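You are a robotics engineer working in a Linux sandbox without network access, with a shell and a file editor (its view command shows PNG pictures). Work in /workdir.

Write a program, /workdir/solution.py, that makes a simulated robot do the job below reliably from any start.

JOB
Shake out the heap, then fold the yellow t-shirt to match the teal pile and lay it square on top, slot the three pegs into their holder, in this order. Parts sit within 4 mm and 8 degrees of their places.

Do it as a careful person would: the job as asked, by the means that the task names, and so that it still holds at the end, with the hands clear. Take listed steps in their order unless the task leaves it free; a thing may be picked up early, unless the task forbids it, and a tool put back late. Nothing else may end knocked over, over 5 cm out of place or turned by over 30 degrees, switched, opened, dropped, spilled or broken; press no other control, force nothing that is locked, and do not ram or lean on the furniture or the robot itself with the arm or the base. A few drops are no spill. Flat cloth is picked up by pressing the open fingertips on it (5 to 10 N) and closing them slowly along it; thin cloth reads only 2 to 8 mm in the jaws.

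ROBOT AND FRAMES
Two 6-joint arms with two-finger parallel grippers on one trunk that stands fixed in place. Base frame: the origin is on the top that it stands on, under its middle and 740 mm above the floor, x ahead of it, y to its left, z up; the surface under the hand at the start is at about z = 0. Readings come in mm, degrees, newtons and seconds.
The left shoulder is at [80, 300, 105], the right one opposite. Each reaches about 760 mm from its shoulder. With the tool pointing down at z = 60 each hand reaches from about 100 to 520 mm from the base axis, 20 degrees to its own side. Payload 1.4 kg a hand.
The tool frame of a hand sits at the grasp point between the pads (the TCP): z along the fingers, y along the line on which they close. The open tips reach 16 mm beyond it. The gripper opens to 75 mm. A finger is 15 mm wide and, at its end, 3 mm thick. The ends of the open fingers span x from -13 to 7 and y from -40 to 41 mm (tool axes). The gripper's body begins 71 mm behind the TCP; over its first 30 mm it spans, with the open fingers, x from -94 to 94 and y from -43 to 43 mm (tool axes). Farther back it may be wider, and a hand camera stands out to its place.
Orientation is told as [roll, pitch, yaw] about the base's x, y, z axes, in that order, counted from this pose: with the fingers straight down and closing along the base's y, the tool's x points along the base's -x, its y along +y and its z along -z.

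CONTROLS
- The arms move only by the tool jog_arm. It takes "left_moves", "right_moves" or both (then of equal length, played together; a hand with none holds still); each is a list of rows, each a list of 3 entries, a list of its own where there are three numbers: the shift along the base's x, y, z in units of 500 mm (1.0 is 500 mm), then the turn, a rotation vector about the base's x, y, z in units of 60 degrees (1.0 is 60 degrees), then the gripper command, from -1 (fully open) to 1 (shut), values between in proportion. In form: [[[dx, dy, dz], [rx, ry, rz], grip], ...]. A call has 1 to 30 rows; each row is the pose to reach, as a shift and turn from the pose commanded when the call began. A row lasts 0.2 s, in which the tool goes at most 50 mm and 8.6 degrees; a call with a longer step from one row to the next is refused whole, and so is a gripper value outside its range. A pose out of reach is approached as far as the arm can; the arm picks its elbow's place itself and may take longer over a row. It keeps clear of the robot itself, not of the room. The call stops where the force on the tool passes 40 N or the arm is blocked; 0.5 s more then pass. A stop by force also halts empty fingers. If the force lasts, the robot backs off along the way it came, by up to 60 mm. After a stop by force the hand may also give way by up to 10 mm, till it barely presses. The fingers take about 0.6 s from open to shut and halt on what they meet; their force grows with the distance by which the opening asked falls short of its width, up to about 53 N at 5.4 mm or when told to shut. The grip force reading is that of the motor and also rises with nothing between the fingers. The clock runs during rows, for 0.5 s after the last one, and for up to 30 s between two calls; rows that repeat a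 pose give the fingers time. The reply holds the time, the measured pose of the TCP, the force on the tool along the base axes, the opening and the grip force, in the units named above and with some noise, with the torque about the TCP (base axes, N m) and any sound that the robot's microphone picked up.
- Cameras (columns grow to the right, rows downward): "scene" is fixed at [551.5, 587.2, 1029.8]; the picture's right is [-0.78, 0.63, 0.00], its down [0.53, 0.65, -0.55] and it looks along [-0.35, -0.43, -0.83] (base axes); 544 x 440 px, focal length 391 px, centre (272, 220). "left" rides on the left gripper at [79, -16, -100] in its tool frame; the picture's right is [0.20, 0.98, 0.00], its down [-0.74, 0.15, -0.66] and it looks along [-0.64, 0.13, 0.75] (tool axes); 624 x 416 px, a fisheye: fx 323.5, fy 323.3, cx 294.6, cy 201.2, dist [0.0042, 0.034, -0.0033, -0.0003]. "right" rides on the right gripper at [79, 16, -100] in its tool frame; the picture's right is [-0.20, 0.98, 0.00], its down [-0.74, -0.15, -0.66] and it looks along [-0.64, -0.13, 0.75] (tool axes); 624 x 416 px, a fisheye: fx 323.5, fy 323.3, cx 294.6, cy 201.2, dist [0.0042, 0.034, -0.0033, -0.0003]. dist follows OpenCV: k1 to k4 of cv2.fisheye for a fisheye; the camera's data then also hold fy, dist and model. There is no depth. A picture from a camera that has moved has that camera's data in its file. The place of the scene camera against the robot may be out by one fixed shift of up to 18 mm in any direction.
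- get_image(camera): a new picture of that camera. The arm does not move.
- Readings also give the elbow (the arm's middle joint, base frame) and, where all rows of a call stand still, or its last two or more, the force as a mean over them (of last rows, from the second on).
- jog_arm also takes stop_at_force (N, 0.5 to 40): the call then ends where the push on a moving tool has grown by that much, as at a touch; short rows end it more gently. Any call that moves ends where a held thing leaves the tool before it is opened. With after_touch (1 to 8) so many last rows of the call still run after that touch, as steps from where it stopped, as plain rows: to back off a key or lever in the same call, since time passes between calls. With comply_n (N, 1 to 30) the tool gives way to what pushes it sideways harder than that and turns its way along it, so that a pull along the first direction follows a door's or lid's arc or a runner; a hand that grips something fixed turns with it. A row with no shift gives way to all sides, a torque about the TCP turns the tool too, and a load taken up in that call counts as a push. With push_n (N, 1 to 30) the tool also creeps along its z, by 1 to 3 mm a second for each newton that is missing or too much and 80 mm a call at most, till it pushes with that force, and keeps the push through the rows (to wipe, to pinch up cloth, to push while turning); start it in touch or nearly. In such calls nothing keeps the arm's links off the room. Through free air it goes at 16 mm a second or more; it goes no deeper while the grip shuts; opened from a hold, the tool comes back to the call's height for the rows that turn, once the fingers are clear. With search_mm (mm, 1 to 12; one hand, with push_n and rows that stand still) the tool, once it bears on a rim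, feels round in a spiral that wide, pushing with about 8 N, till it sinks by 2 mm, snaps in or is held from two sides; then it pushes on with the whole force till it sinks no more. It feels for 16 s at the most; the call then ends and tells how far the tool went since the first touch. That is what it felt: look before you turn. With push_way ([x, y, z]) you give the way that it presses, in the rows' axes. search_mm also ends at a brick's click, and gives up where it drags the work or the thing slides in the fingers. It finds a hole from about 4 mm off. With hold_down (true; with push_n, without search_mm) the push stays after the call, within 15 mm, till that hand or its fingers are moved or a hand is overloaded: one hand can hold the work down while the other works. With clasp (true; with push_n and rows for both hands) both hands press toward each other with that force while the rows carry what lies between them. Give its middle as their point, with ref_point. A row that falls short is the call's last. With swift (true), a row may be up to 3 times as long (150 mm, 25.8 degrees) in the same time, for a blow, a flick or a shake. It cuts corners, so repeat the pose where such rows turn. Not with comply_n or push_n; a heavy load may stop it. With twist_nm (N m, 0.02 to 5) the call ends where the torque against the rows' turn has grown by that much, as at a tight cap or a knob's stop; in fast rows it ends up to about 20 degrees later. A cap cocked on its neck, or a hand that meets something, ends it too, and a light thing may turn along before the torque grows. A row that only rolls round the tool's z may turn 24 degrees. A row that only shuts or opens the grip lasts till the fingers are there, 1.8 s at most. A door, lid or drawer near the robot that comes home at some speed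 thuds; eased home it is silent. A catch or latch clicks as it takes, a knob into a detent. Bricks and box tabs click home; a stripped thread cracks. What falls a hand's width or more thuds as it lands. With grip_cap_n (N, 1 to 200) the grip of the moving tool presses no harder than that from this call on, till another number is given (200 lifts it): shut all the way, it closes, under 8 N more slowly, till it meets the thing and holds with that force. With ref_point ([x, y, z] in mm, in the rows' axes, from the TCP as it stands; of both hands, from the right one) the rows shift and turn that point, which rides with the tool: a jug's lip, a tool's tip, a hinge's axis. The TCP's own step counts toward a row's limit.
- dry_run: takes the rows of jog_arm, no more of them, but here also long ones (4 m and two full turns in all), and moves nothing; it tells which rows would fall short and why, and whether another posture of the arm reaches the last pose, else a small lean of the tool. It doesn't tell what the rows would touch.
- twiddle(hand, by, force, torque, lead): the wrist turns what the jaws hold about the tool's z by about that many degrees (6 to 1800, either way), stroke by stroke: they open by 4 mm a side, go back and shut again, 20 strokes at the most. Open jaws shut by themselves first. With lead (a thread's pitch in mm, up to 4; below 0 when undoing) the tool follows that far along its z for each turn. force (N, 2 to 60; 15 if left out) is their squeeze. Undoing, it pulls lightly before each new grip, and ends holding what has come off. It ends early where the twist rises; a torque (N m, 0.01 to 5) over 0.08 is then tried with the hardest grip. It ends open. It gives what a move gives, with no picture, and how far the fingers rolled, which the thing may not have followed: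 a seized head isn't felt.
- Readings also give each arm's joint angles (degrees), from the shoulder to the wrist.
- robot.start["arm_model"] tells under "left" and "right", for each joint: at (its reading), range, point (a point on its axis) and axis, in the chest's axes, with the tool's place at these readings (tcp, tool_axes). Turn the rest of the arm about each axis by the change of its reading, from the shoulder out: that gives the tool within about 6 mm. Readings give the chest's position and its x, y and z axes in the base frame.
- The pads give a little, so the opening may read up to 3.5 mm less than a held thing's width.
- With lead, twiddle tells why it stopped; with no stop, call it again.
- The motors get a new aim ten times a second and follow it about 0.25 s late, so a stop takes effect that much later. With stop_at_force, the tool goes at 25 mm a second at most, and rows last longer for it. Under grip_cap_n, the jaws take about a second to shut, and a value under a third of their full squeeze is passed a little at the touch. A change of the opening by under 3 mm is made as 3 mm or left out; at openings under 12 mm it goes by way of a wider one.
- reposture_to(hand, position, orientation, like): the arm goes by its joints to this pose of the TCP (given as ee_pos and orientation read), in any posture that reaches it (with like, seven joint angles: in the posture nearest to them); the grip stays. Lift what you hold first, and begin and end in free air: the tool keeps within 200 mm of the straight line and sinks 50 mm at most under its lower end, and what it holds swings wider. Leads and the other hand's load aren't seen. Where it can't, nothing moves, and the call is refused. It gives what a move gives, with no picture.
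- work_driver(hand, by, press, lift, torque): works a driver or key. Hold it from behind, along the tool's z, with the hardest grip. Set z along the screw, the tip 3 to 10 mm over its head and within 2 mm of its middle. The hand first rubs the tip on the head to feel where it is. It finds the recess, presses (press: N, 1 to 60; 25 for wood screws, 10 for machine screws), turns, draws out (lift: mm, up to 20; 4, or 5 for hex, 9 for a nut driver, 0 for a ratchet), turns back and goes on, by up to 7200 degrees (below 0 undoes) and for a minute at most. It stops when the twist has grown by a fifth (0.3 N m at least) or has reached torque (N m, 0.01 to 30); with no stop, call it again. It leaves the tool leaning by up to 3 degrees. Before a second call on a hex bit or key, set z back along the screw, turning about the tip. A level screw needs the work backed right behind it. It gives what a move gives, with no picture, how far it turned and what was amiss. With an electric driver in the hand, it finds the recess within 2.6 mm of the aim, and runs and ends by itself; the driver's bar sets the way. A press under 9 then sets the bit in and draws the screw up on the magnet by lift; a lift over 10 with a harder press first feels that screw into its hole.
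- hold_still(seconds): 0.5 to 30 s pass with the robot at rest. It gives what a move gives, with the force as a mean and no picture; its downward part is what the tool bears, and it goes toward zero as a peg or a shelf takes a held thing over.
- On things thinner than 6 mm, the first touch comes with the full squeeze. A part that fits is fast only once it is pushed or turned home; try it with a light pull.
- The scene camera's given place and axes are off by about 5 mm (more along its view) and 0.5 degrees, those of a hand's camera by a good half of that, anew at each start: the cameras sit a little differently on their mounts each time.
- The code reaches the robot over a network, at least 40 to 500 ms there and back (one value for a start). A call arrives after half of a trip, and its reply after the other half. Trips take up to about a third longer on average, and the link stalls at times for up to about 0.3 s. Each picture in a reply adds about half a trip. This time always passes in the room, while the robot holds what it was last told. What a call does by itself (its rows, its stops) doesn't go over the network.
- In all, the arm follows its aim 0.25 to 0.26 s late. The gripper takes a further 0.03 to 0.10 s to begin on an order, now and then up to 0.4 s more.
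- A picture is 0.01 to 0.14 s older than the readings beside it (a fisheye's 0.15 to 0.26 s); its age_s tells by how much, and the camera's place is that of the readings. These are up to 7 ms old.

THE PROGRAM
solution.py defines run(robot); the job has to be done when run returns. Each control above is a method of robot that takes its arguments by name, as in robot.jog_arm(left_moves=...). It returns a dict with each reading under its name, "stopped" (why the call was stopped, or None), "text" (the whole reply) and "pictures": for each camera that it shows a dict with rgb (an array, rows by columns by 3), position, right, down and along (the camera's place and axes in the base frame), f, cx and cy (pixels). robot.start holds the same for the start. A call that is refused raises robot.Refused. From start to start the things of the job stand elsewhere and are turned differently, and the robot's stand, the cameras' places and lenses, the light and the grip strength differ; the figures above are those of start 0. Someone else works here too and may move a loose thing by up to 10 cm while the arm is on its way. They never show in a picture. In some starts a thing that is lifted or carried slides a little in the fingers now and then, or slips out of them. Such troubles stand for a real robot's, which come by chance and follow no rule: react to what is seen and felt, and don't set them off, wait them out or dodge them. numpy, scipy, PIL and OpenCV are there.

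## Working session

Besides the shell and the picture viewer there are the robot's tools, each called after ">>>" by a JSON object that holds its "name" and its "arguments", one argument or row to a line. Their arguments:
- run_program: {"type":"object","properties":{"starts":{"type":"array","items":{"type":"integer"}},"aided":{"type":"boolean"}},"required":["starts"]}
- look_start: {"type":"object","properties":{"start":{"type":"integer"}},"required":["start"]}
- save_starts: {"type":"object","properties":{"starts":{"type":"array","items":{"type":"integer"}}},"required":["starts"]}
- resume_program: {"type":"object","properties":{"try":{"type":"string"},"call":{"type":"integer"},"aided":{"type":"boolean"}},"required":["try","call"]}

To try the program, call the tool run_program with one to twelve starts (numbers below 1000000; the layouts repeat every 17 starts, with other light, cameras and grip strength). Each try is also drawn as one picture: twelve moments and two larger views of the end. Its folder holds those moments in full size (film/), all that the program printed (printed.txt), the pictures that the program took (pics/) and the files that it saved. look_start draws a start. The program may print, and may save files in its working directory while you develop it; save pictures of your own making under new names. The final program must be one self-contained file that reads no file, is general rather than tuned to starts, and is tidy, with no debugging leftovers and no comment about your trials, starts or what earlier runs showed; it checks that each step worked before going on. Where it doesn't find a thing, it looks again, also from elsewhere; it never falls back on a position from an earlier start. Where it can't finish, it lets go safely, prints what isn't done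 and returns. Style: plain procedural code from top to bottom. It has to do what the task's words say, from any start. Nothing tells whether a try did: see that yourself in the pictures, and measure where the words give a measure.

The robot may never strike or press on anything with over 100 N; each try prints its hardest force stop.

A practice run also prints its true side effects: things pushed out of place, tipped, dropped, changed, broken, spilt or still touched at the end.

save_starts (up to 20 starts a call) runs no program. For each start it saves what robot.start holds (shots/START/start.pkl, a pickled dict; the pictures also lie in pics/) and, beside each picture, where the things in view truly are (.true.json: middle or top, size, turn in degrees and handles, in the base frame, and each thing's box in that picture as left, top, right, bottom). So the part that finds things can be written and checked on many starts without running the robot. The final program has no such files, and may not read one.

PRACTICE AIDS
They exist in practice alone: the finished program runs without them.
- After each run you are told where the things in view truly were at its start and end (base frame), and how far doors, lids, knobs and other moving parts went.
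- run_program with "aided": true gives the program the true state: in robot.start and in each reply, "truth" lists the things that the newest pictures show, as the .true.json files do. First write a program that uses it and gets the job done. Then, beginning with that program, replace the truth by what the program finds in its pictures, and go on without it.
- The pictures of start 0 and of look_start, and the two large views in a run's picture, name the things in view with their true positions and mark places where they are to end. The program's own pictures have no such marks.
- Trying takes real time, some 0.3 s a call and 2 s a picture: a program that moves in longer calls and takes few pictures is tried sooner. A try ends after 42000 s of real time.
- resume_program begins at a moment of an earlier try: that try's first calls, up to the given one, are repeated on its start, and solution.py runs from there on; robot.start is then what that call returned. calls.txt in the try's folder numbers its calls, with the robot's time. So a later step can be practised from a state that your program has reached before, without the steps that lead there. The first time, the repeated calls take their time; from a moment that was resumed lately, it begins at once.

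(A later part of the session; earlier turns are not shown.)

>>> {"name": "look_start", "arguments": {
  "start": 6
}}

```text
time_s: 0.0
left_ee_pos: [398.6, 297.1, 133.0]
left_orientation: [-0.4, -0.2, 0.2]
left_wrist_force: [-0.6, -0.3, 0.2]
left_wrist_torque: [0.02, -0.01, -0.01]
left_grip_width: 75.0
left_grip_force: 0.0
left_joint angles: [0.3, 24.9, 0.0, 72.2, 82.7, 89.6, 0.4]
left_elbow: [191.1, 298.8, 344.0]
right_ee_pos: [158.8, -539.9, 132.0]
right_orientation: [-0.5, 0.2, -0.3]
right_wrist_force: [0.0, -0.8, 0.0]
right_wrist_torque: [0.0, 0.04, -0.02]
right_grip_width: 75.0
right_grip_force: 0.0
right_joint angles: [-59.0, 1.2, 0.0, 101.8, 76.6, 90.4, -58.7]
right_elbow: [73.0, -322.1, 368.9]
chest position: [-0.0, 0.1, 104.9]
chest axes: [[1.0, 0.0, 0.0], [0.0, 1.0, 0.0], [0.0, 0.0, 1.0]]
pictures: runs/027_start6/pics/000_scene.png, runs/027_start6/pics/000_right.png, runs/027_start6/pics/000_left.png
```

```bash
cd /workdir; python - <<'E'
import cv2
a=cv2.imread('runs/026_start6/film.png'); print(a.shape)
cv2.imwrite('/tmp/m.png',a[a.shape[0]-520:])
E
```

```text
(1000, 1280, 3)
```

View /tmp/m.png

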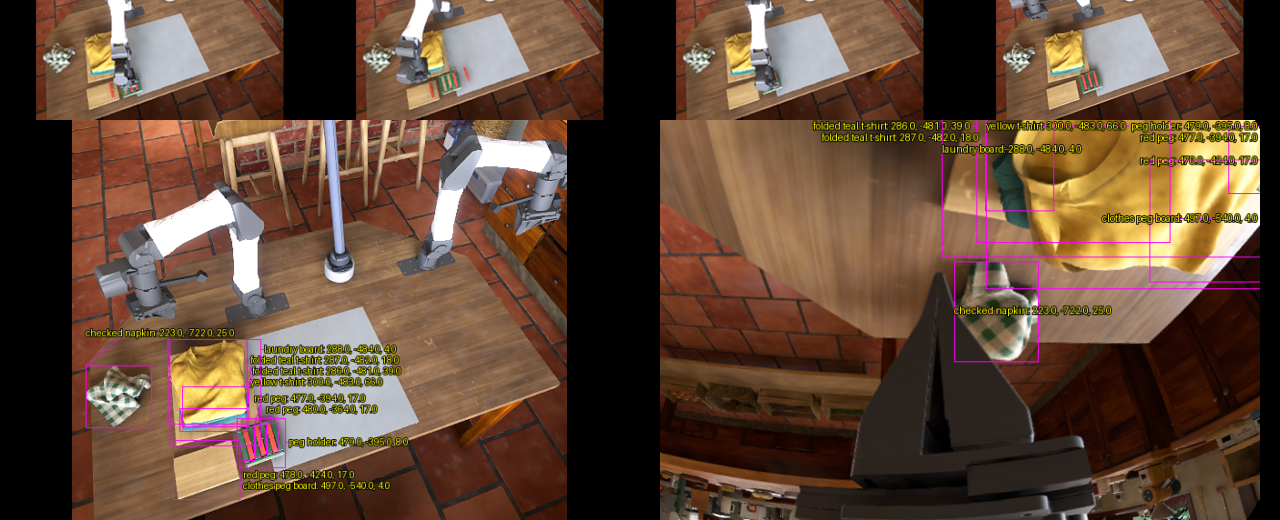

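```bash
cd /workdir; ls old; grep -l -i "open end\|by_collar\|open_end\|collar end" -r old/*/ runs/*_start1/solution.py runs/*_start4/solution.py dev/*.py 2>/dev/null | head -20; for r in 006_start1 012_start1 014_start1 015_start1; do echo "=== $r"; grep -n "^def .*\(stack\|pile\|transfer\|place\)" runs/$r/solution.py; done
```

```text
src14
src_015
src_016
src_021
src_022
src_023
src_025
old/src14/d_shirt.py
runs/012_start1/solution.py
runs/013_start1/solution.py
runs/014_start1/solution.py
runs/012_start4/solution.py
runs/013_start4/solution.py
runs/014_start4/solution.py
=== 006_start1
=== 012_start1
287:def top_view(picture, places, z):
650:def see_pile(centre=(300, -400)):
685:def stack(points, pile):
=== 014_start1
301:def top_view(picture, places, z):
722:def see_pile(centre=(300, -400)):
766:def stack(points, along, pile):
=== 015_start1
313:def top_view(picture, places, z):
783:def see_pile(centre=(300, -400)):
819:def stack(points, along, pile):
```

```bash
cd /workdir; ls; ls runs | tail -15; wc -l src/*.py; cat src/build.sh
```

```text
dev
old
pics
runs
shots
solution.py
src
start0
025_start6
025_start8
026_start0
026_start1
026_start12
026_start14
026_start2
026_start3
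026_start4
026_start5
026_start6
026_start7
026_start8
026_start9
027_start6
   328 src/a_arm.py
   298 src/b_see.py
   227 src/c_cloth.py
   378 src/d_shirt.py
   383 src/e_pegs.py
   112 src/fake.py
    11 src/fk.py
     1 src/ids.py
    50 src/job11.py
    32 src/job13.py
    58 src/job14.py
    48 src/job15.py
    18 src/job16.py
    32 src/job17.py
    11 src/job18.py
    41 src/job19.py
    40 src/job23.py
    10 src/job24.py
    44 src/job26.py
    41 src/z_dbg.py
  2163 total
cd /workdir/src; cat a_arm.py b_see.py c_cloth.py d_shirt.py $(ls e_*.py 2>/dev/null) z_dbg.py ids.py $1 > ../solution.py
```

```bash
cd /workdir; cat src/a_arm.py
```

```text
import re
from itertools import product

import cv2
import numpy as np
from scipy.ndimage import map_coordinates
from scipy.optimize import least_squares
from scipy.spatial.transform import Rotation as Rot

HANDS = ("left", "right")
SIDE = {"left": 1, "right": -1}
OTHER = {"left": "right", "right": "left"}
BASE = {"left": np.array([60.0, 300.0]), "right": np.array([60.0, -300.0])}
TOOL_DOWN = np.diag([-1.0, 1.0, -1.0])
TIP = np.array([-3.0, 0.0, 16.0])  # middle of the fingertips, in the tool frame
WRIST_TO_TIP = TIP + [43.5, 0, 166.5]
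UP = np.array([0.0, 0.0, 1.0])
AHEAD = np.array([1.0, 0.0])
JOINT_RANGE = np.array([[-140, -84, 28, -83, -83, -113], [140, 114, 168, 83, 83, 113]])
# Balls that stand for the left arm (the right one mirrors y): link, centre in the link's frame, radius.
BALLS = np.array([
    [0, 0, 0, 137, 50], [0, 0, -10, 262, 58], [1, 0, -5, 70, 39], [1, 0, -5, 125, 25], [1, 0, -7, 180, 24],
    [1, -5, -19, 265, 22], [2, 0, -25, 49, 20], [2, -78, 0, 79, 30], [2, -35, 0, 79, 25], [3, 7, -13, 36, 20],
    [4, 8, 0, -83, 30], [4, -82, -38, -92, 14], [4, -88, 35, -92, 12], [4, 81, -23, -135, 14],
    [4, 70, 26, -98, 10], [4, -45, 0, -100, 25], [4, 3, 0, -10, 14]])
RADII = BALLS[:, 4]
ALONG_EDGE = (1, 0.12, 0.12)  # cloth bends freely about the fingertips' edge, the tool's x
SAME_SLOPE = ((0.15, 1, 0.15), (0.15, 1, 0.15), (0.15, 13, 0.15))  # the jaws close as steeply as asked
SAME_FACING = ((0.2, 0.1, 0.1), (0.5, 8, 0.5), (0.2, 0.1, 0.1))  # what hangs from the jaws keeps facing the robot
# Usual errors and their spread: of the six joints and the hand's droop (degrees), then of a camera's mount
# (shifts in mm, turns in degrees).
ARM_ERRORS = np.array([[0, 0.2, 0.3, 0.9, 0, 0, 1.3, 0, 0, 0, 0, 0, 0],
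                       [1.3, 0.5, 0.6, 1.8, 1.7, 2, 0.3, 1.5, 1.5, 1.5, 0.3, 0.3, 0.3]])
SCENE_ERRORS = np.array([[0, 0, 0, 0, 0, 0], [10, 10, 10, 0.4, 0.4, 0.5]])
ERRORS = {"left": ARM_ERRORS, "right": ARM_ERRORS, "scene": SCENE_ERRORS}

state = {}  # the robot, its newest readings and their errors, the openings asked of the jaws and what they pinch


class Setback(Exception):
    """A step did not work out."""


# ---------------------------------------------------------------- geometry

def unit(v):
    v = np.asarray(v, float)
    return v / (np.linalg.norm(v) + 1e-12)


def at(p, z):
    return np.array([p[0], p[1], z], float)


def left_of(d):
    return np.array([-d[1], d[0]])


def angle(d):
    return np.degrees(np.arctan2(d[1], d[0]))


def heading(degrees):
    return np.array([np.cos(np.radians(degrees)), np.sin(np.radians(degrees))])


def turn(axis, degrees):
    """Rotations about one axis."""
    return Rot.from_rotvec(np.multiply.outer(np.radians(degrees), unit(axis))).as_matrix()


def tilt(lean):
    """Turn that leans the fingertips along `lean`, by its length in degrees."""
    return turn([lean[1], -lean[0], 0], np.hypot(*lean))


def tool(yaw, lean=(0, 0)):
    return tilt(lean) @ turn(UP, yaw) @ TOOL_DOWN


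def axes_from(x, z):
    """Tool axes with this x, and z as near to the given one as that allows."""
    x = unit(x)
    z = unit(z - x * (x @ z))
    return np.column_stack([x, np.cross(z, x), z])


def turn_by(degrees):
    """The rotation with this rotation vector."""
    return cv2.Rodrigues(np.radians(degrees))[0]


def turn_between(Ra, Rb):
    return np.degrees(Rot.from_matrix(Rb @ Ra.T).as_rotvec())


def between(a, b, t):
    """The pose a share t of the way from a to b. A pose is (place of the fingertips, tool axes as columns)."""
    return a[0] + (b[0] - a[0]) * t, turn_by(turn_between(a[1], b[1]) * t) @ a[1]


# ---------------------------------------------------------------- arm model

def joints(hand, p, R):
    """Joint angles for a pose or a stack of poses. Beyond reach the elbow bends backward."""
    wrist = p - R @ WRIST_TO_TIP - at(BASE[hand], 105)
    swing = np.arctan2(wrist[..., 1], wrist[..., 0])
    cos, sin = np.cos(swing)[..., None], np.sin(swing)[..., None]
    out, left, up = cos * R[..., 0, :] + sin * R[..., 1, :], cos * R[..., 1, :] - sin * R[..., 0, :], R[..., 2, :]
    pitch = np.arctan2(out[..., 2], up[..., 2]) % (2 * np.pi)
    r = np.hypot(wrist[..., 0], wrist[..., 1]) - 20 - 73.9 * np.sin(pitch)
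    h = wrist[..., 2] - 73.9 * np.cos(pitch)
    c = (r * r + h * h - 264 ** 2 - 252.2 ** 2) / (2 * 264 * 252.2)
    bend = np.arccos(np.clip(c, -1, 1)) - np.maximum(0, c - 1)
    shoulder = np.arctan2(r, h) - np.arctan2(252.2 * np.sin(bend), 264 + 252.2 * np.cos(bend))
    elbow = bend + np.radians(13.77)
    x = out * np.cos(pitch)[..., None] - up * np.sin(pitch)[..., None]
    return np.degrees(np.stack([swing, shoulder, elbow, pitch - shoulder - elbow,
                                np.arcsin(np.clip(left[..., 2], -1, 1)), np.arctan2(-x[..., 1], x[..., 0])], -1))


def frames(hand, q):
    """Origins and axes of the links for a stack of joint angles; the last one is the tool's pose."""
    x, y, z = np.eye(3)
    swing = turn(z, q[:, 0])
    upper, fore, wrist = [swing @ turn(y, a) for a in (q[:, 1], q[:, 1:3].sum(1) - 13.77, q[:, 1:4].sum(1))]
    neck = wrist @ turn(x, -q[:, 4])
    axes = [upper, fore, wrist, neck, neck @ turn(z, q[:, 5])]
    steps = [at(BASE[hand], 105) + 20 * swing @ x, 264 * upper @ z, 252.2 * fore @ z, 73.9 * wrist @ z,
             axes[4] @ WRIST_TO_TIP]
    return np.cumsum(steps, 0), np.array(axes)


def twists(hand, p, R, point):
    """How a point on the hand shifts and turns for one degree of each joint, and of the hand's droop."""
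    origins, axes = [part[:, 0] for part in frames(hand, joints(hand, p, R)[None])]
    lines = np.array([UP, *[axes[0][:, 1]] * 3, -axes[2][:, 0], R[:, 2], np.cross(UP, R[:, 2])])
    pivots = np.array([at(BASE[hand], 0), *origins[[0, 1, 2, 3, 3, 2]]])
    return np.hstack([np.radians(np.cross(lines, point - pivots)), lines])


def trued(hand, p, R, sign=1):
    """The true pose for a read one, or with a sign of -1 the other way round."""
    twist = sign * state["errors"][hand][:7] @ twists(hand, p, R, p)
    return p + twist[:3], turn_by(twist[3:]) @ R


def balls(hand, q):
    """Centres of the arm's balls, for each row of joint angles."""
    origins, axes = frames(hand, np.atleast_2d(q))
    link = BALLS[:, 0]
    return np.swapaxes(origins[link], 0, 1) + np.einsum("bnij,bj->nbi", axes[link], BALLS[:, 1:4] * [1, SIDE[hand], 1])


def gap(a, b):
    """Least distance between two arms, given by their balls."""
    return (np.linalg.norm(a[:, :, None] - b[:, None], axis=-1) - RADII[:, None] - RADII).min((1, 2))


def strain(hand, q, other, floor):
    """By how much postures break the joints' ranges or come too near the arm's own axis, the table,
    the trunk or the other arm."""
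    own = balls(hand, q)
    shoulder, elbow, pitch = np.radians([q[:, 1], q[:, 1:3].sum(1) - 13.77, q[:, 1:4].sum(1)])
    excess = [
        (12 - 264 * np.sin(shoulder) - 252.2 * np.sin(elbow) - 73.9 * np.sin(pitch)) / 4,
        np.maximum(JOINT_RANGE[0] - q, q - JOINT_RANGE[1]).max(1),
        np.minimum(q[:, 2] - 123, q[:, 2] + 0.35 * q[:, 3] - 146),
        (50 - q[:, 2]) / 12,
        (floor + 6 + RADII - own[..., 2])[:, :-1].max(1),
        (58 + RADII - np.linalg.norm(own[..., :2], axis=-1)).max(1),
        (105 + RADII - np.linalg.norm(own - at(BASE[OTHER[hand]], 50), axis=-1)).max(1),
        np.zeros(len(q)) if other is None else (40 - gap(own, other)) / 2]
    return (np.maximum(0, excess) ** 2).sum(0)


def plan(wishes, care=1, floor=0, before=None):
    """Tool axes, as near to each hand's wish as the arms can take them.

    A wish is (places, axes). `care` weighs the errors of the axes' components (base axes by tool axes);
    `before` holds the poses just before, to whose joint angles the new ones keep close.
    """
    dice = np.random.default_rng(0)
    best = {h: (before or wishes)[h][1] for h in wishes}
    arms = {h: None if h in wishes else balls(h, joints(h, *pose(h))) for h in HANDS}
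    total = {}
    for spread in (30, 22, 15, 10, 6, 3, 1.5):
        for h, (places, wish) in wishes.items():
            turns = Rot.from_rotvec(dice.normal(0, spread, (120 if before else 500, 3)), degrees=True).as_matrix()
            R = np.concatenate([[best[h], wish], turns @ best[h]])
            cost = ((R - wish) ** 2 * care).sum((1, 2))
            for p in np.atleast_2d(places):
                q = joints(h, p, R)
                cost += strain(h, q, arms[OTHER[h]], floor) / 30 + (np.maximum(0, abs(q[:, 4]) - 55) / 50) ** 2
            if before:
                cost += (((q - joints(h, *before[h])) / 55) ** 4).sum(1)
            best[h], arms[h], total[h] = R[cost.argmin()], balls(h, q[cost.argmin()]), cost.min()
    return best, sum(total.values())


def planned(stations, care, floor=0):
    """Stations (dicts of the hands' wished poses), cut short and given axes that the arms can take."""
    done = [{h: pose(h) for h in stations[0]}]
    for a, b in zip(done[:1] + list(stations), stations):
        count = 1 + int(max(max(np.linalg.norm(b[h][0] - a[h][0]) / 70,
                                np.linalg.norm(turn_between(a[h][1], b[h][1])) / 25) for h in b))
        for t in np.linspace(0, 1, count + 1)[1:]:
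            wishes = {h: between(a[h], b[h], t) for h in b}
            axes, cost = plan(wishes, care, floor, done[-1])
            done.append({h: (wishes[h][0], axes[h]) for h in b})
            trace(done[-1], wishes, cost)  #dbg
    return done[1:]


# ---------------------------------------------------------------- moving

def reading(hand, name):
    return state["readings"][hand + "_" + name]


def read_pose(hand):
    R = Rot.from_euler("xyz", reading(hand, "orientation"), degrees=True).as_matrix() @ TOOL_DOWN
    return np.array(reading(hand, "ee_pos"), float) + R @ TIP, R


def pose(hand):
    return trued(hand, *read_pose(hand))


def rows_between(a, b, step, degrees):
    """How many rows of at most this step and turn lie between two stations (dicts of the hands' poses)."""
    return max(max(np.linalg.norm(b[h][0] - b[h][1] @ TIP - a[h][0] + a[h][1] @ TIP) / step,
                   np.linalg.norm(turn_between(a[h][1], b[h][1])) / degrees) for h in a)


def play(rows, **options):
    """Play each hand's rows of (place, axes, opening); tells why they were stopped, if they were.

    A row that an arm cannot take ends a call. The next call then leads on to the row behind it.
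    """
    origin, pace = {h: pose(h) for h in rows}, 3 if options.get("swift") else 1
    while all(rows.values()):
        lead = int(rows_between(origin, {h: own[0] for h, own in rows.items()}, 47 * pace, 8 * pace))
        call = {h: [*[(*between(origin[h], own[0], (k + 1) / (lead + 1)), own[0][2]) for k in range(lead)], *own][:30]
                for h, own in rows.items()}
        moves = {}
        for hand, own in call.items():
            p0, R0 = trued(hand, *origin[hand], -1)
            moves[hand + "_moves"] = []
            for place, axes, opening in own:
                p, R = trued(hand, place, axes, -1)
                moves[hand + "_moves"].append([((p - R @ TIP - p0 + R0 @ TIP) / 500).tolist(),
                                               (turn_between(R0, R) / 60).tolist(),
                                               float(np.clip(1 - opening / 37.5, -1, 1))])
                state["opening"][hand] = opening
        reply = state["readings"] = state["robot"].jog_arm(**moves, **options)
        note(call)  #dbg
        if reply["stopped"]:
            return reply["stopped"]
        short = re.search(r"out of reach.*?row (\d+)", reply["text"])
        origin = {h: pose(h) if short else call[h][-1][:2] for h in rows}
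        rows = {h: own[max(1, (int(short[1]) if short else 30) - lead):] for h, own in rows.items()}
    return None


def go(*stations, step=44, opening=None, wait=0, rest=0, **options):
    """Straight moves through stations (dicts of the hands' poses), in rows of at most `step` mm,
    with `wait` rows at the first station and `rest` rows at the last."""
    path = [{h: pose(h) for h in stations[0]}, *stations]
    degrees = 20 if options.get("swift") else 7.5
    total = np.cumsum([0] + [1e-6 + rows_between(a, b, step, degrees) for a, b in zip(path, path[1:])])
    marks = np.interp(np.linspace(0, total[-1], int(total[-1]) + 2)[1:], total, np.arange(len(path)))
    rows = {h: [] for h in path[0]}
    for mark in sorted([*marks, *[1] * wait, *[marks[-1]] * rest]):
        i = min(int(mark), len(path) - 2)
        for h, own in rows.items():
            own.append((*between(path[i][h], path[i + 1][h], mark - i),
                        state["opening"][h] if opening is None else opening))
    return play(rows, **options)


def shifted(hands, shift):
    """The hands' poses, moved by one shift."""
    return {h: (pose(h)[0] + shift, pose(h)[1]) for h in hands}


def fly(goals, above=120, opening=None):
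    """Quick moves of empty hands by their joints at a safe height, one after the other where they would meet."""
    ends = [{h: pose(h) for h in goals}, goals]
    if max(np.linalg.norm((goals[h][0] - pose(h)[0])[:2]) + np.linalg.norm(turn_between(goals[h][1], pose(h)[1]))
           for h in goals) < 50:
        return go(goals, opening=opening, rest=1)
    raised = []
    for end in ends:
        wishes = {h: (at(p, max(p[2], above)), R) for h, (p, R) in end.items()}
        axes = plan(wishes, floor=above - 40)[0]
        raised.append({h: (wishes[h][0], axes[h]) for h in goals})
    first, last = [{h: joints(h, *end.get(h, pose(h))) for h in HANDS} for end in raised]
    t = np.linspace(0, 1, 25)
    routes = []
    for share, lead in ((1, "left"), (0.7, "left"), (0.7, "right"), (0.5, "left"), (0.5, "right")):
        q = {h: first[h] + np.outer(np.clip((t if h == lead else t - 1 + share) / share, 0, 1), last[h] - first[h])
             for h in HANDS}
        routes.append((sum(strain(h, q[h], balls(OTHER[h], q[OTHER[h]]), 0).max() for h in goals) - 40 * share, q))
    log('  fly', [round(r[0]) for r in routes])  #dbg
    tools = {h: [part[-1] for part in frames(h, q)] for h, q in min(routes, key=lambda r: r[0])[1].items()}
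    middle = [{h: (at(tools[h][0][i], max(tools[h][0][i][2], above)), tools[h][1][i]) for h in goals}
              for i in range(len(t))]
    return go(*middle, goals, step=100, opening=opening, rest=1, swift=True)


def park(centre=(340, 0), radius=260, hands=HANDS):
    """Put the arms where they hide least of a patch of the table from the scene camera."""
    eye = np.array(state["robot"].start["pictures"]["scene"]["position"], float)
    spots = np.array([at(centre + r * radius * heading(a), 0) for r in (0.5, 1) for a in range(0, 360, 15)])
    sight = (eye - spots) / np.linalg.norm(eye - spots, axis=1)[:, None]
    goals = {}
    for hand in hands:
        options = []
        for swing, r in product((70, 100, 130), (250, 380)):
            out = heading(SIDE[hand] * swing)
            goal = at(BASE[hand] + r * out, 150), tool(angle(out), out * 12)
            miss = np.linalg.norm(np.cross(balls(hand, joints(hand, *goal))[0, :, None] - spots, sight), axis=-1)
            options.append(((miss < np.maximum(RADII, 45)[:, None] + 25).any(0).sum() + swing / 100 + r / 1000, goal))
        goals[hand] = min(options, key=lambda o: o[0])[1]
    fly(goals, above=140)
```

```bash
cd /workdir; cat src/b_see.py
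```

```text
# ---------------------------------------------------------------- seeing

def look(camera):
    """A new picture, with the camera's pose corrected for the errors known so far."""
    reply = state["robot"].get_image(camera=camera)
    picture = reply["pictures"][camera]
    eye, effects = np.array(picture["position"], float), np.eye(6)
    if camera in HANDS:
        p, R = read_pose(camera)
        effects = np.vstack([twists(camera, p, R, eye), np.kron(np.eye(2), R.T)])
    twist = state["errors"][camera] @ effects
    axes = {name: turn_by(twist[3:]) @ picture[name] for name in ("right", "down", "along")}
    picture = dict(picture, position=eye + twist[:3], effects=effects, **axes)
    keep(camera, reply, picture)  #dbg
    return picture


def project(picture, points):
    axes = np.array([picture["right"], picture["down"], picture["along"]], float)
    q = (points - picture["position"]) @ axes.T
    if "dist" in picture:
        r = np.hypot(q[..., 0], q[..., 1]) + 1e-9
        theta = np.arctan2(r, q[..., 2])
        scale = theta * np.polyval(list(picture["dist"])[::-1] + [1], theta ** 2) / r
    else:
        scale = 1 / np.maximum(q[..., 2], 1)
    return (picture["cx"] + picture["f"] * q[..., 0] * scale,
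            picture["cy"] + picture.get("fy", picture["f"]) * q[..., 1] * scale)


def grid(centre, half, step, along=AHEAD):
    """Places on the table, row by row along `along`; `half` is the half length and half width."""
    s, t = np.meshgrid(*[np.arange(-v, v + step / 2, step) for v in np.broadcast_to(half, 2)], indexing="ij")
    return np.asarray(centre[:2], float) + s[..., None] * along + t[..., None] * left_of(along)


def sample(picture, points):
    """The picture's colours at a grid of points; black where it does not show them."""
    u, v = project(picture, points)
    smooth = cv2.GaussianBlur(np.asarray(picture["rgb"], np.float32), (0, 0), 0.6)
    return cv2.remap(smooth, u.astype(np.float32), v.astype(np.float32), cv2.INTER_LINEAR)


def top_view(picture, places, z):
    return sample(picture, np.dstack([places, np.full(places.shape[:2], float(z))]))


def disc(pixels):
    return cv2.getStructuringElement(cv2.MORPH_ELLIPSE, (int(pixels) | 1, int(pixels) | 1))


def morph(mask, operation, pixels):
    return cv2.morphologyEx(mask.astype(np.uint8), operation, disc(pixels)) > 0


def yellowness(view):
    r, g, b = view[..., 0], view[..., 1], view[..., 2]
    return np.where(r > g - 12, (g - b - 0.7 * (r - g)) / (g + 60), 0)


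def yellow(view, step):
    """Yellow cloth, with the narrow highlights on it that the camera shows as white."""
    cloth = yellowness(view) > 0.11
    white = (view[..., :2].min(-1) > 246) & ~cloth
    narrow = white & ~morph(morph(white, cv2.MORPH_OPEN, 24 / step), cv2.MORPH_DILATE, 16 / step)
    return cloth | (narrow & morph(cloth, cv2.MORPH_DILATE, 20 / step))


def teal(view, step):
    r, g, b = view[..., 0], view[..., 1], view[..., 2]
    return (g - r > 0.13 * (g + 40)) & (b - r > 0.72 * (g - r))


def pieces(mask, places, weight=1.0):
    """The places of each connected part of a mask, holes included; the weightiest comes first."""
    step = np.linalg.norm(places[0, 1] - places[0, 0])
    mask, weight, found = morph(mask, cv2.MORPH_OPEN, 4 / step), np.broadcast_to(weight, mask.shape), []
    for outline in cv2.findContours(mask.astype(np.uint8), cv2.RETR_EXTERNAL, cv2.CHAIN_APPROX_NONE)[0]:
        if cv2.contourArea(outline) * step ** 2 > 120:
            found.append(cv2.drawContours(np.zeros(mask.shape, np.uint8), [outline], -1, 1, -1) > 0)
    return [places[inside] for inside in sorted(found, key=lambda inside: -weight[inside].sum())]


def patches(picture, colour, centre, half, step, heights):
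    """Points of the table under each thing of a colour that fills these heights; the largest comes first."""
    places = grid(centre, half, step)
    views = [top_view(picture, places, z) for z in heights]
    weight = np.clip(yellowness(views[0]) - 0.15, 0.001, 0.1) if colour is yellow else 1.0
    return pieces(np.all([colour(view, step) for view in views], 0), places, weight)


def in_view(picture, hand, places, z):
    """Which places a hand's picture shows, clear of its own fingers."""
    p, R = pose(hand)
    free = np.zeros(np.shape(picture["rgb"]), np.float32)
    free[2:-90, 2:-2] = 1
    for side in (1, -1):
        corners = [(x, side * (reading(hand, "grip_width") / 2 + y), depth) for depth, width, thickness in
                   ((2, 10, 5), (-35, 15, 12), (-75, 22, 28)) for x in (-width, width) for y in (-2, thickness)]
        pixels = np.column_stack(project(picture, p + np.array(corners) @ R.T)).astype(np.int32)
        cv2.fillConvexPoly(free, cv2.convexHull(pixels), (0, 0, 0))
    return top_view(dict(picture, rgb=free), places, z)[..., 0] > 0.99


def raster(points, centre, half, step, along=AHEAD):
    """Which cells of a grid hold points."""
    mask = np.zeros(grid(centre, half, step).shape[:2], bool)
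    cells = np.rint(((points - centre[:2]) @ np.column_stack([along, left_of(along)]) + half) / step).astype(int)
    cells = cells[((cells >= 0) & (cells < mask.shape)).all(1)]
    mask[cells[:, 0], cells[:, 1]] = True
    return mask


def offset(picture, hand, colour, heights, outline, p, guess):
    """By how much a hand's picture shows a known outline shifted around p, and how well the two agree then."""
    step, half, reach = 2.5, 100, 45
    places = grid(p + guess, half, step)
    seen = np.all([colour(top_view(picture, places, z), step) for z in heights], 0)
    weight = np.exp(-((places - p - guess) ** 2).sum(-1) / 2 / 55 ** 2)
    weight *= np.all([in_view(picture, hand, places, z) for z in heights], 0)
    known = raster(outline, p, half + reach, step)
    agreed = cv2.matchTemplate(np.float32(2 * known - 1), np.float32((2 * seen - 1) * weight), cv2.TM_CCORR)
    agreed /= weight.sum() + 1
    shifts = -grid((0, 0), reach, step)
    best = np.unravel_index((agreed - (shifts ** 2).sum(-1) / 150 ** 2).argmax(), agreed.shape)
    return guess + shifts[best], agreed[best] * ((seen * weight).sum() > 0.015 * weight.sum())


def footprint(*search):
    return (patches(*search) + [np.zeros((0, 2))])[0]


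def nearby(points, p, radius):
    return points[np.linalg.norm(points - p[:2], axis=1) < radius]


def tip_of(points, out):
    reach = points @ out
    return points[reach > reach.max() - 3].mean(0)


def corner_of(points, side, end):
    """Where a thing's side and end meet; `side` and `end` point outward, at right angles."""
    p = tip_of(points, unit(side + end))
    for _ in range(2):
        back, inward = (p - points) @ end, (p - points) @ side
        along_side = points[(back > 12) & (back < 36)]
        along_end = points[(inward > 6) & (inward < 32)]
        if min(len(along_side), len(along_end)) < 10:
            break
        p = side * np.percentile(along_side @ side, 99) + end * np.percentile(along_end @ end, 99)
    return p


def farthest_pair(points):
    hull = cv2.convexHull(points.astype(np.float32))[:, 0].astype(float)
    apart = np.linalg.norm(hull[:, None] - hull, axis=-1)
    return hull[list(np.unravel_index(apart.argmax(), apart.shape))]


def box_of(points, toward=AHEAD):
    """Middle, axis (the one nearest to `toward`), length and width of the tightest box."""
    centre, _, degrees = cv2.minAreaRect(points.astype(np.float32))
    axis = max((heading(degrees + k) for k in (0, 90, 180, 270)), key=lambda d: d @ toward)
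    return np.array(centre), axis, np.ptp(points @ axis), np.ptp(points @ left_of(axis))


def see_shirt(thick=6):
    """The shirt's footprint in the scene camera, with the arms out of the way."""
    park()
    points = footprint(look("scene"), yellow, (350, 60), (300, 560), 2, (thick / 2,))
    if len(points) < 2000:
        raise Setback("the yellow shirt is not in sight")
    return points


def camera_mount(hand):
    """Where the hand's camera sits, and its line of sight over the fingertips, in the tool frame."""
    picture, (p, R) = state["readings"]["pictures"][hand], read_pose(hand)
    return R.T @ (picture["position"] - p), R.T @ unit(picture["along"] - 0.15 * np.array(picture["down"]))


def look_down(hand, target, height, roll=0):
    """A picture from as nearly straight above `target` as the hand's camera gets, with the wrist rolled
    by about so many degrees."""
    mount, sight = state["mount"][hand]
    out = unit(target[:2] - BASE[hand])
    other = balls(OTHER[hand], joints(OTHER[hand], *pose(OTHER[hand])))
    options = []
    for back, aside in product(range(-80, 400, 40), (0, -60, 60)):
        eye = target + at(left_of(out) * aside - out * back, height)
        R = turn(target - eye, np.arange(0, 360, 10)) @ Rot.align_vectors([unit(target - eye)], [sight])[0].as_matrix()
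        p = eye - R @ mount
        q = joints(hand, p, R)
        cost = np.hypot(back, aside) + 0.3 * abs(q[:, 5] - roll) + 10 * strain(hand, q, other, 60)
        options.append((cost.min(), p[cost.argmin()], R[cost.argmin()]))
    _, p, R = min(options, key=lambda o: o[0])
    fly({hand: (p, R)}, above=min(170, p[2]), opening=75)
    go(shifted([hand], 0))
    return look(hand)


def sharpened(points, colour, hand, z):
    """A footprint from the scene camera, corrected wherever a hand's camera sees it from above; and that picture."""
    centre = box_of(points)[0]
    picture, places = look_down(hand, at(centre, z), 330), grid(centre, 280, 2)
    rough = raster(points, centre, 280, 2)
    close = colour(top_view(picture, places, z), 2) & morph(rough, cv2.MORPH_DILATE, 41)
    found = pieces(np.where(in_view(picture, hand, places, z), close, rough), places)
    if not found or len(found[0]) < 0.7 * len(points):
        raise Setback("the cloth is not where it was seen")
    return found[0], picture


def neckline(picture, hand, centre, half, opening, z):
    """How clearly a hand's picture shows the front collar's arc, open toward `opening`, and where."""
    places = grid(centre, np.add(half, 70), 1, opening)
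    view = top_view(picture, places, z)
    cloth = morph(yellow(view, 1) & in_view(picture, hand, places, z), cv2.MORPH_ERODE, 9)
    shade = np.log(view[..., 1] + view[..., 2] + 20)
    s, t = np.mgrid[-12:13, -12:13]
    scores = []
    for depth in (42, 54, 66):
        lines = []
        for u in np.linspace(-0.9, 0.9, 11):
            normal = unit([1, -2 * u * depth / 55])
            across, along = (s * normal[0] + t * normal[1]) / 1.3, (s * normal[1] - t * normal[0]) / 4.5
            kernel = (across ** 2 - 1) * np.exp(-(across ** 2 + along ** 2) / 2)
            dark = cv2.dilate(cv2.filter2D(shade, -1, kernel - kernel.mean()) * cloth, disc(7))
            lines.append(np.roll(dark, (-round(depth * u * u), -round(55 * u)), (0, 1))[70:-70, 70:-70])
        scores.append(np.percentile(lines, 25, axis=0))
    score = np.max(scores, 0)
    return score.max(), places[70:-70, 70:-70][np.unravel_index(score.argmax(), score.shape)]




# ---------------------------------------------------------------- calibrating

EDGE_HEIGHT = 4  # of the outline of a flat shirt


def on_table(eye, sights):
    return eye + sights * (EDGE_HEIGHT - eye[2]) / sights[:, 2:]


def shirt_edge(picture, hand, centre):
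    """Lines of sight to the shirt's outline in a hand's picture."""
    places = grid(centre, 330, 1.5)
    cloth = raster(footprint(picture, yellow, centre, 330, 1.5, (EDGE_HEIGHT,)), centre, 330, 1.5)
    edge = morph(cloth, cv2.MORPH_GRADIENT, 3) & morph(in_view(picture, hand, places, EDGE_HEIGHT), cv2.MORPH_ERODE, 9)
    sights = np.column_stack([places[edge], np.full(edge.sum(), EDGE_HEIGHT)])[::9] - picture["position"]
    return sights[-sights[:, 2] > 0.5 * np.linalg.norm(sights, axis=1)]


def fit_errors(outline, eye, views):
    """Further errors of the arms and cameras with which the hands' views of the shirt's edge fall on its outline
    as the scene camera shows it from `eye`, and the median distance that is left."""
    centre = outline.mean(0)
    inside = np.uint8(raster(outline, centre, 400, 2))
    distance = cv2.distanceTransform(1 - inside, cv2.DIST_L2, 0) - cv2.distanceTransform(inside, cv2.DIST_L2, 0)
    distance = 2 * cv2.GaussianBlur(np.float64(distance - 0.5 * np.sign(distance)), (0, 0), 1.5)

    def errors_of(x):
        return {name: part * ERRORS[name][1] for name, part in zip(ERRORS, np.split(x[1:], [13, 26]))}

    def distances(x):
        errors, places = errors_of(x), []
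        for hand, picture, sights in views:
            twist = errors[hand] @ picture["effects"]
            places.append(on_table(picture["position"] + twist[:3], sights @ turn_by(twist[3:]).T))
        seen = on_table(eye, (np.vstack(places) - eye - errors["scene"][:3]) @ turn_by(errors["scene"][3:]))
        return map_coordinates(distance, (seen[:, :2] - centre + 400).T / 2, order=1, mode="nearest") - 3 * x[0]

    x = np.zeros(33)
    for limit in (40, 12, 5):
        x = least_squares(lambda x: np.append(limit * np.tanh(distances(x) / limit) / 7, x), x, max_nfev=15).x
    log('  calibrated', 'grow', (3 * x[0]).round(1), 'left', np.percentile(abs(distances(x)), [50, 80, 95]).round(1), len(distances(x)))  #dbg
    return errors_of(x), np.median(abs(distances(x)))


def calibrate(hem, along):
    """Find the errors of the arms and cameras from views of the flat shirt's corners in many postures."""
    state["errors"] = {name: usual for name, (usual, _) in ERRORS.items()}
    park()
    scene, views = look("scene"), []
    outline = footprint(scene, yellow, hem + along * 200, 400, 2, (EDGE_HEIGHT,))
    for hand in HANDS:
        for s, t, height, roll in V['views']:
            target = hem + along * s + left_of(along) * t * SIDE[hand]
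            picture = look_down(hand, at(target, 0), height, roll * SIDE[hand])
            views.append((hand, picture, shirt_edge(picture, hand, hem + along * 200)))
        park()
    errors, left = fit_errors(outline, scene["position"], views)
    if left > 4:
        raise Setback("the cameras do not agree on where the shirt lies")
    state["errors"] = {name: state["errors"][name] + errors[name] for name in errors}
    log('  errors', {k: v.round(1).tolist() for k, v in state['errors'].items()})  #dbg
```

```bash
cd /workdir; cat src/c_cloth.py
```

```text
# ---------------------------------------------------------------- holding cloth

HOVER = 55  # how far the hand stands back to look at what it is to pinch


def held(hand):
    return state["opening"][hand] == 0 and reading(hand, "grip_width") > 0.3


def spot(outline, p, inward, depth, camera=None, floor=0):
    """A place to pinch, `depth` mm in from the point p on the edge of the cloth that covers `outline`.

    `camera` is the side on which the hand's camera is to be, if it matters; `floor` is the height of what
    the cloth lies on.
    """
    return {"outline": outline, "seen": p, "inward": unit(inward), "depth": depth, "camera": camera, "floor": floor}


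def edge_spot(outline, corner, side, end, back, depth, slant=0, camera=None):
    """On the edge that faces `side`, `back` mm from its corner with the edge that faces `end`;
    the pinch goes in by `slant` degrees askew, toward the diagonal."""
    return spot(outline, corner - end * back, -heading(slant) @ [side, end], depth, camera)


def pinch_axes(spots, slope, before=None):
    """Tool axes for closing across each edge, with the inner fingertip raised by `slope` degrees."""
    options = []
    for turns in product((0, 180), repeat=len(spots)):
        wishes = {}
        for (h, s), extra in zip(spots.items(), turns):
            R = tool(angle(s["inward"]) + 90 + extra, s["inward"] * slope)
            if s["camera"] is None or R[:2, 0] @ s["camera"] > 0:
                wishes[h] = np.array([at(s["p"] - R[:2, 2] * HOVER / 2, HOVER), at(s["p"] - s["inward"] * 4, 8),
                                      at(s["p"] + s["inward"] * s["depth"], 3)]) + UP * s["floor"], R
        if len(wishes) == len(spots):
            options.append(plan(wishes, SAME_SLOPE, before=before))
    axes, cost = min(options, key=lambda o: o[1])
    trace({h: (at(s['p'], 3), axes[h]) for h, s in spots.items()}, None, cost)  #dbg
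    return axes


def jaws(s, R):
    """The line from the outer to the inner fingertip for a pinch at this spot."""
    across = R[:, 1] * np.sign(R[:2, 1] @ s["inward"])
    return across * min(75, (s["depth"] + 14) / np.hypot(*across[:2]))


def sag(R):
    """How much lower than their middle the fingertips' corners are as the tool pitches."""
    return 10 * abs(R[2, 0])


def over(spots, axes, height, back=0):
    """Poses with the lower fingertip this high over each spot."""
    poses = {}
    for h, s in spots.items():
        R, line = axes[h], jaws(s, axes[h])
        middle = s["p"] + s["inward"] * s["depth"] - line[:2] / 2 - R[:2, 2] * back
        poses[h] = at(middle, s["floor"] + height + abs(line[2]) / 2 + sag(R)), R
    return poses


def correct(hand, s, thick):
    """Find a spot in its hand's picture: first the outline around it, then the very edge."""
    picture, heights = look(hand), (s["floor"] + thick / 2,)
    shift, agreed = offset(picture, hand, yellow, heights, s["outline"], s["seen"], s["p"] - s["seen"])
    log('  refine', hand, s['seen'].round(), 'guess', (s['p'] - s['seen']).round(), 'shift', shift.round(), 'agreed', round(float(agreed), 2))  #dbg
    if agreed < 0.65:
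        raise Setback("the cloth is not where it was seen")
    places = grid(s["seen"] + shift, (12, 6), 1, s["inward"])
    rows = yellow(top_view(picture, places, heights[0]), 1).mean(1) > 0.4
    if rows.any() and in_view(picture, hand, places[:rows.argmax() + 1], heights[0]).mean() > 0.7:
        s["seen"] = s["seen"] + s["inward"] * (rows.argmax() - 12)
        log('    snap', rows.argmax() - 12)  #dbg
    s["p"], s["camera"] = s["seen"] + shift, pose(hand)[1][:2, 0]


def aim(spots, thick, slope, above):
    """Bring the open hands over the spots and correct these by the hands' cameras; gives the tool axes."""
    axes = pinch_axes(spots, slope)
    for _ in range(3):
        state["opening"].update({h: np.linalg.norm(jaws(s, axes[h])) for h, s in spots.items()})
        fly(over(spots, axes, HOVER, HOVER / 2), above)
        before = {h: s["p"] for h, s in spots.items()}
        for h, s in spots.items():
            correct(h, s, thick)
        moved = max(np.linalg.norm(s["p"] - before[h]) for h, s in spots.items())
        if moved > 5:
            axes = pinch_axes(spots, slope, {h: (at(s["p"], s["floor"]), axes[h]) for h, s in spots.items()})
        if moved < 30:
            break
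    return axes


def pinch(spots, thick, slope, above, wait):
    """Set one fingertip inside each edge and sweep the edge against it with the other."""
    axes = aim(spots, thick, slope, above)
    go(over(spots, axes, thick + 16), over(spots, axes, 2), step=24)
    rows = {}
    for h, s in spots.items():
        (p, R), line = pose(h), jaws(s, axes[h])
        closing = line * [1, 1, -np.sign(line[2])] / 2
        rows[h] = [(p + closing * (1 - share), R, state["opening"][h] * share)
                   for share in (*[1] * wait, 0.8, 0.6, 0.4, 0.2, 0, 0)]
    play(rows, push_n=7, push_way=[0, 0, -1])
    if V['pics']: [look(h) for h in spots]  #dbg
    state["grip"].update({h: dict(s, pose=pose(h)) for h, s in spots.items()})


def take(spots, thick=6, slope=6, above=110, least=0.8):
    """Pinch the cloth at these spots, deeper where a hand gets less than `least` mm of it."""
    spots = {h: dict(s, p=s["seen"]) for h, s in spots.items()}
    for attempt in range(3):
        pinch(spots, thick, slope, above, 4 + 3 * attempt)
        spots = {h: dict(s, depth=s["depth"] + 7) for h, s in spots.items()
                 if not (least if attempt < 2 else 0.3) < reading(h, "grip_width") < 14}
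        if not spots:
            return
        log('MISS', list(spots))  #dbg
        let_go({h: -s["inward"] * 20 for h, s in spots.items()})
    raise Setback("the fingers do not get hold of the cloth")


def carry(stations, care=ALONG_EDGE, floor=0, **options):
    """Move with cloth in the hands and check that it is still there."""
    route = planned(stations, care, floor)
    for _ in range(2):
        stopped = go(*route, **options)
        if not all(held(h) for h in route[0]):
            raise Setback("the cloth slipped from the fingers")
        if not stopped:
            return
        away = [sum(np.linalg.norm(p - pose(h)[0]) for h, (p, _) in station.items()) for station in route]
        route = route[np.argmin(away):]
    raise Setback("the arm was stopped: " + stopped)


def let_go(sweeps, gap=16):
    """Open the hands and brush the pinched edges flat, each along its sweep."""
    if V['pics']: [look(h) for h in sweeps]  #dbg
    raised = {h: (pose(h)[0] + UP * abs(pose(h)[1][2, 1]) * gap / 2, pose(h)[1]) for h in sweeps}
    route = planned([{h: (p + at(sweeps[h] * share, rise), R) for h, (p, R) in raised.items()}
                     for share, rise in ((1, 4), (1.3, 60))], 1)
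    state["opening"].update({h: reading(h, "grip_width") + gap for h in sweeps})
    go(raised, *route, step=28, wait=3)


def draw_out(hand):
    """Lift the cloth that one hand holds, shake it loose and draw it out across the free table."""
    def over_table(share, z):
        return {hand: (np.array([330, 75 + SIDE[hand] * 220 * share, z]), tool(0))}

    park(hands=[OTHER[hand]])
    go(*planned([{hand: (at(pose(hand)[0], 430), pose(hand)[1])}, over_table(0, 450)], 0.3))
    p, R = pose(hand)
    play({hand: [(p - UP * drop, R, 0) for drop in (0, 70, 0, 70, 0)]}, swift=True)
    go(*planned([over_table(*place) for place in ((-0.9, 430), (-0.5, 250), (0.4, 80), (1, 20))], 0.3))
    let_go({hand: np.array([0, SIDE[hand] * 20])}, 30)


def put_down():
    """Let go with both hands; cloth that is in the air is laid on the table first."""
    lifting = [h for h in HANDS if held(h) and pose(h)[0][2] > 45][-1:]
    others = [h for h in HANDS if h not in lifting and state["opening"][h] < 30]
    if others:
        let_go({h: np.zeros(2) for h in others}, 30)
    for hand in lifting:
        draw_out(hand)


def span():
    return np.linalg.norm(pose("left")[0] - pose("right")[0])


def midpoint():
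    return (pose("left")[0] + pose("right")[0])[:2] / 2


def facing():
    """The heading at right angles to the line between the hands."""
    return angle(-left_of(pose("left")[0] - pose("right")[0]))


def tension():
    across = unit(pose("left")[0] - pose("right")[0])
    return (np.array(reading("right", "wrist_force")) - reading("left", "wrist_force")) @ across / 2


def follow(hand, rotation, lean=(0, 0)):
    """Tool axes that keep the fingertips' edge along the pinched cloth, turned by `rotation` since the pinch,
    and lean as near to the given way as that allows."""
    grip = state["grip"][hand]
    edge = at(left_of(grip["inward"]), 0)
    return axes_from(rotation @ edge * np.sign(edge @ grip["pose"][1][:, 0]), tool(0, lean)[:, 2])


def leaning(hand):
    z = pose(hand)[1][:, 2]
    return unit(z[:2]) * np.degrees(np.arccos(-z[2]))


def pair(centre, z, yaw):
    """Both hands as far apart as they pinched, about a centre, and turned with the cloth to face `yaw`."""
    left, right = [state["grip"][h]["pose"][0] for h in HANDS]
    line, half = at(left_of(heading(yaw)), 0), np.linalg.norm(left - right) / 2 + 2
    swing = turn(UP, angle(line) - angle(left - right))
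    return {h: (at(centre, z) + SIDE[h] * half * line, follow(h, swing)) for h in HANDS}


def fold(goals, out, rise, lean, brush, sweep=180):
    """Turn the held cloth over, like a page, and let go of it at each hand's goal; `out` points from the fold
    toward the hands. These roll with the cloth and end with their tips leaning toward it by `lean` degrees."""
    hinge = at(left_of(out), 0)
    inward = {h: (turn(hinge, 180) @ at(state["grip"][h]["inward"], 0))[:2] for h in goals}
    stations = [{} for _ in range(10)]
    for h, goal in goals.items():
        start = pose(h)[0]
        height = rise * np.linalg.norm(goal - start) / 2 + V['lift']
        log('  fold', h, 'start', start.round(), 'goal', goal.round())  #dbg
        for station, t in zip(stations, np.linspace(0.1, 1, 10)):
            share = (1 - np.cos(np.pi * t)) / 2 * V['round'] + t * (1 - V['round'])
            station[h] = (start + (goal - start) * share + UP * height * np.sin(np.pi * t),
                          follow(h, turn(hinge, -sweep * t), leaning(h) * (1 - t) + inward[h] * lean * t))
    carry(stations, step=V['fstep'])
    let_go({h: -brush * inward[h] for h in goals})
```

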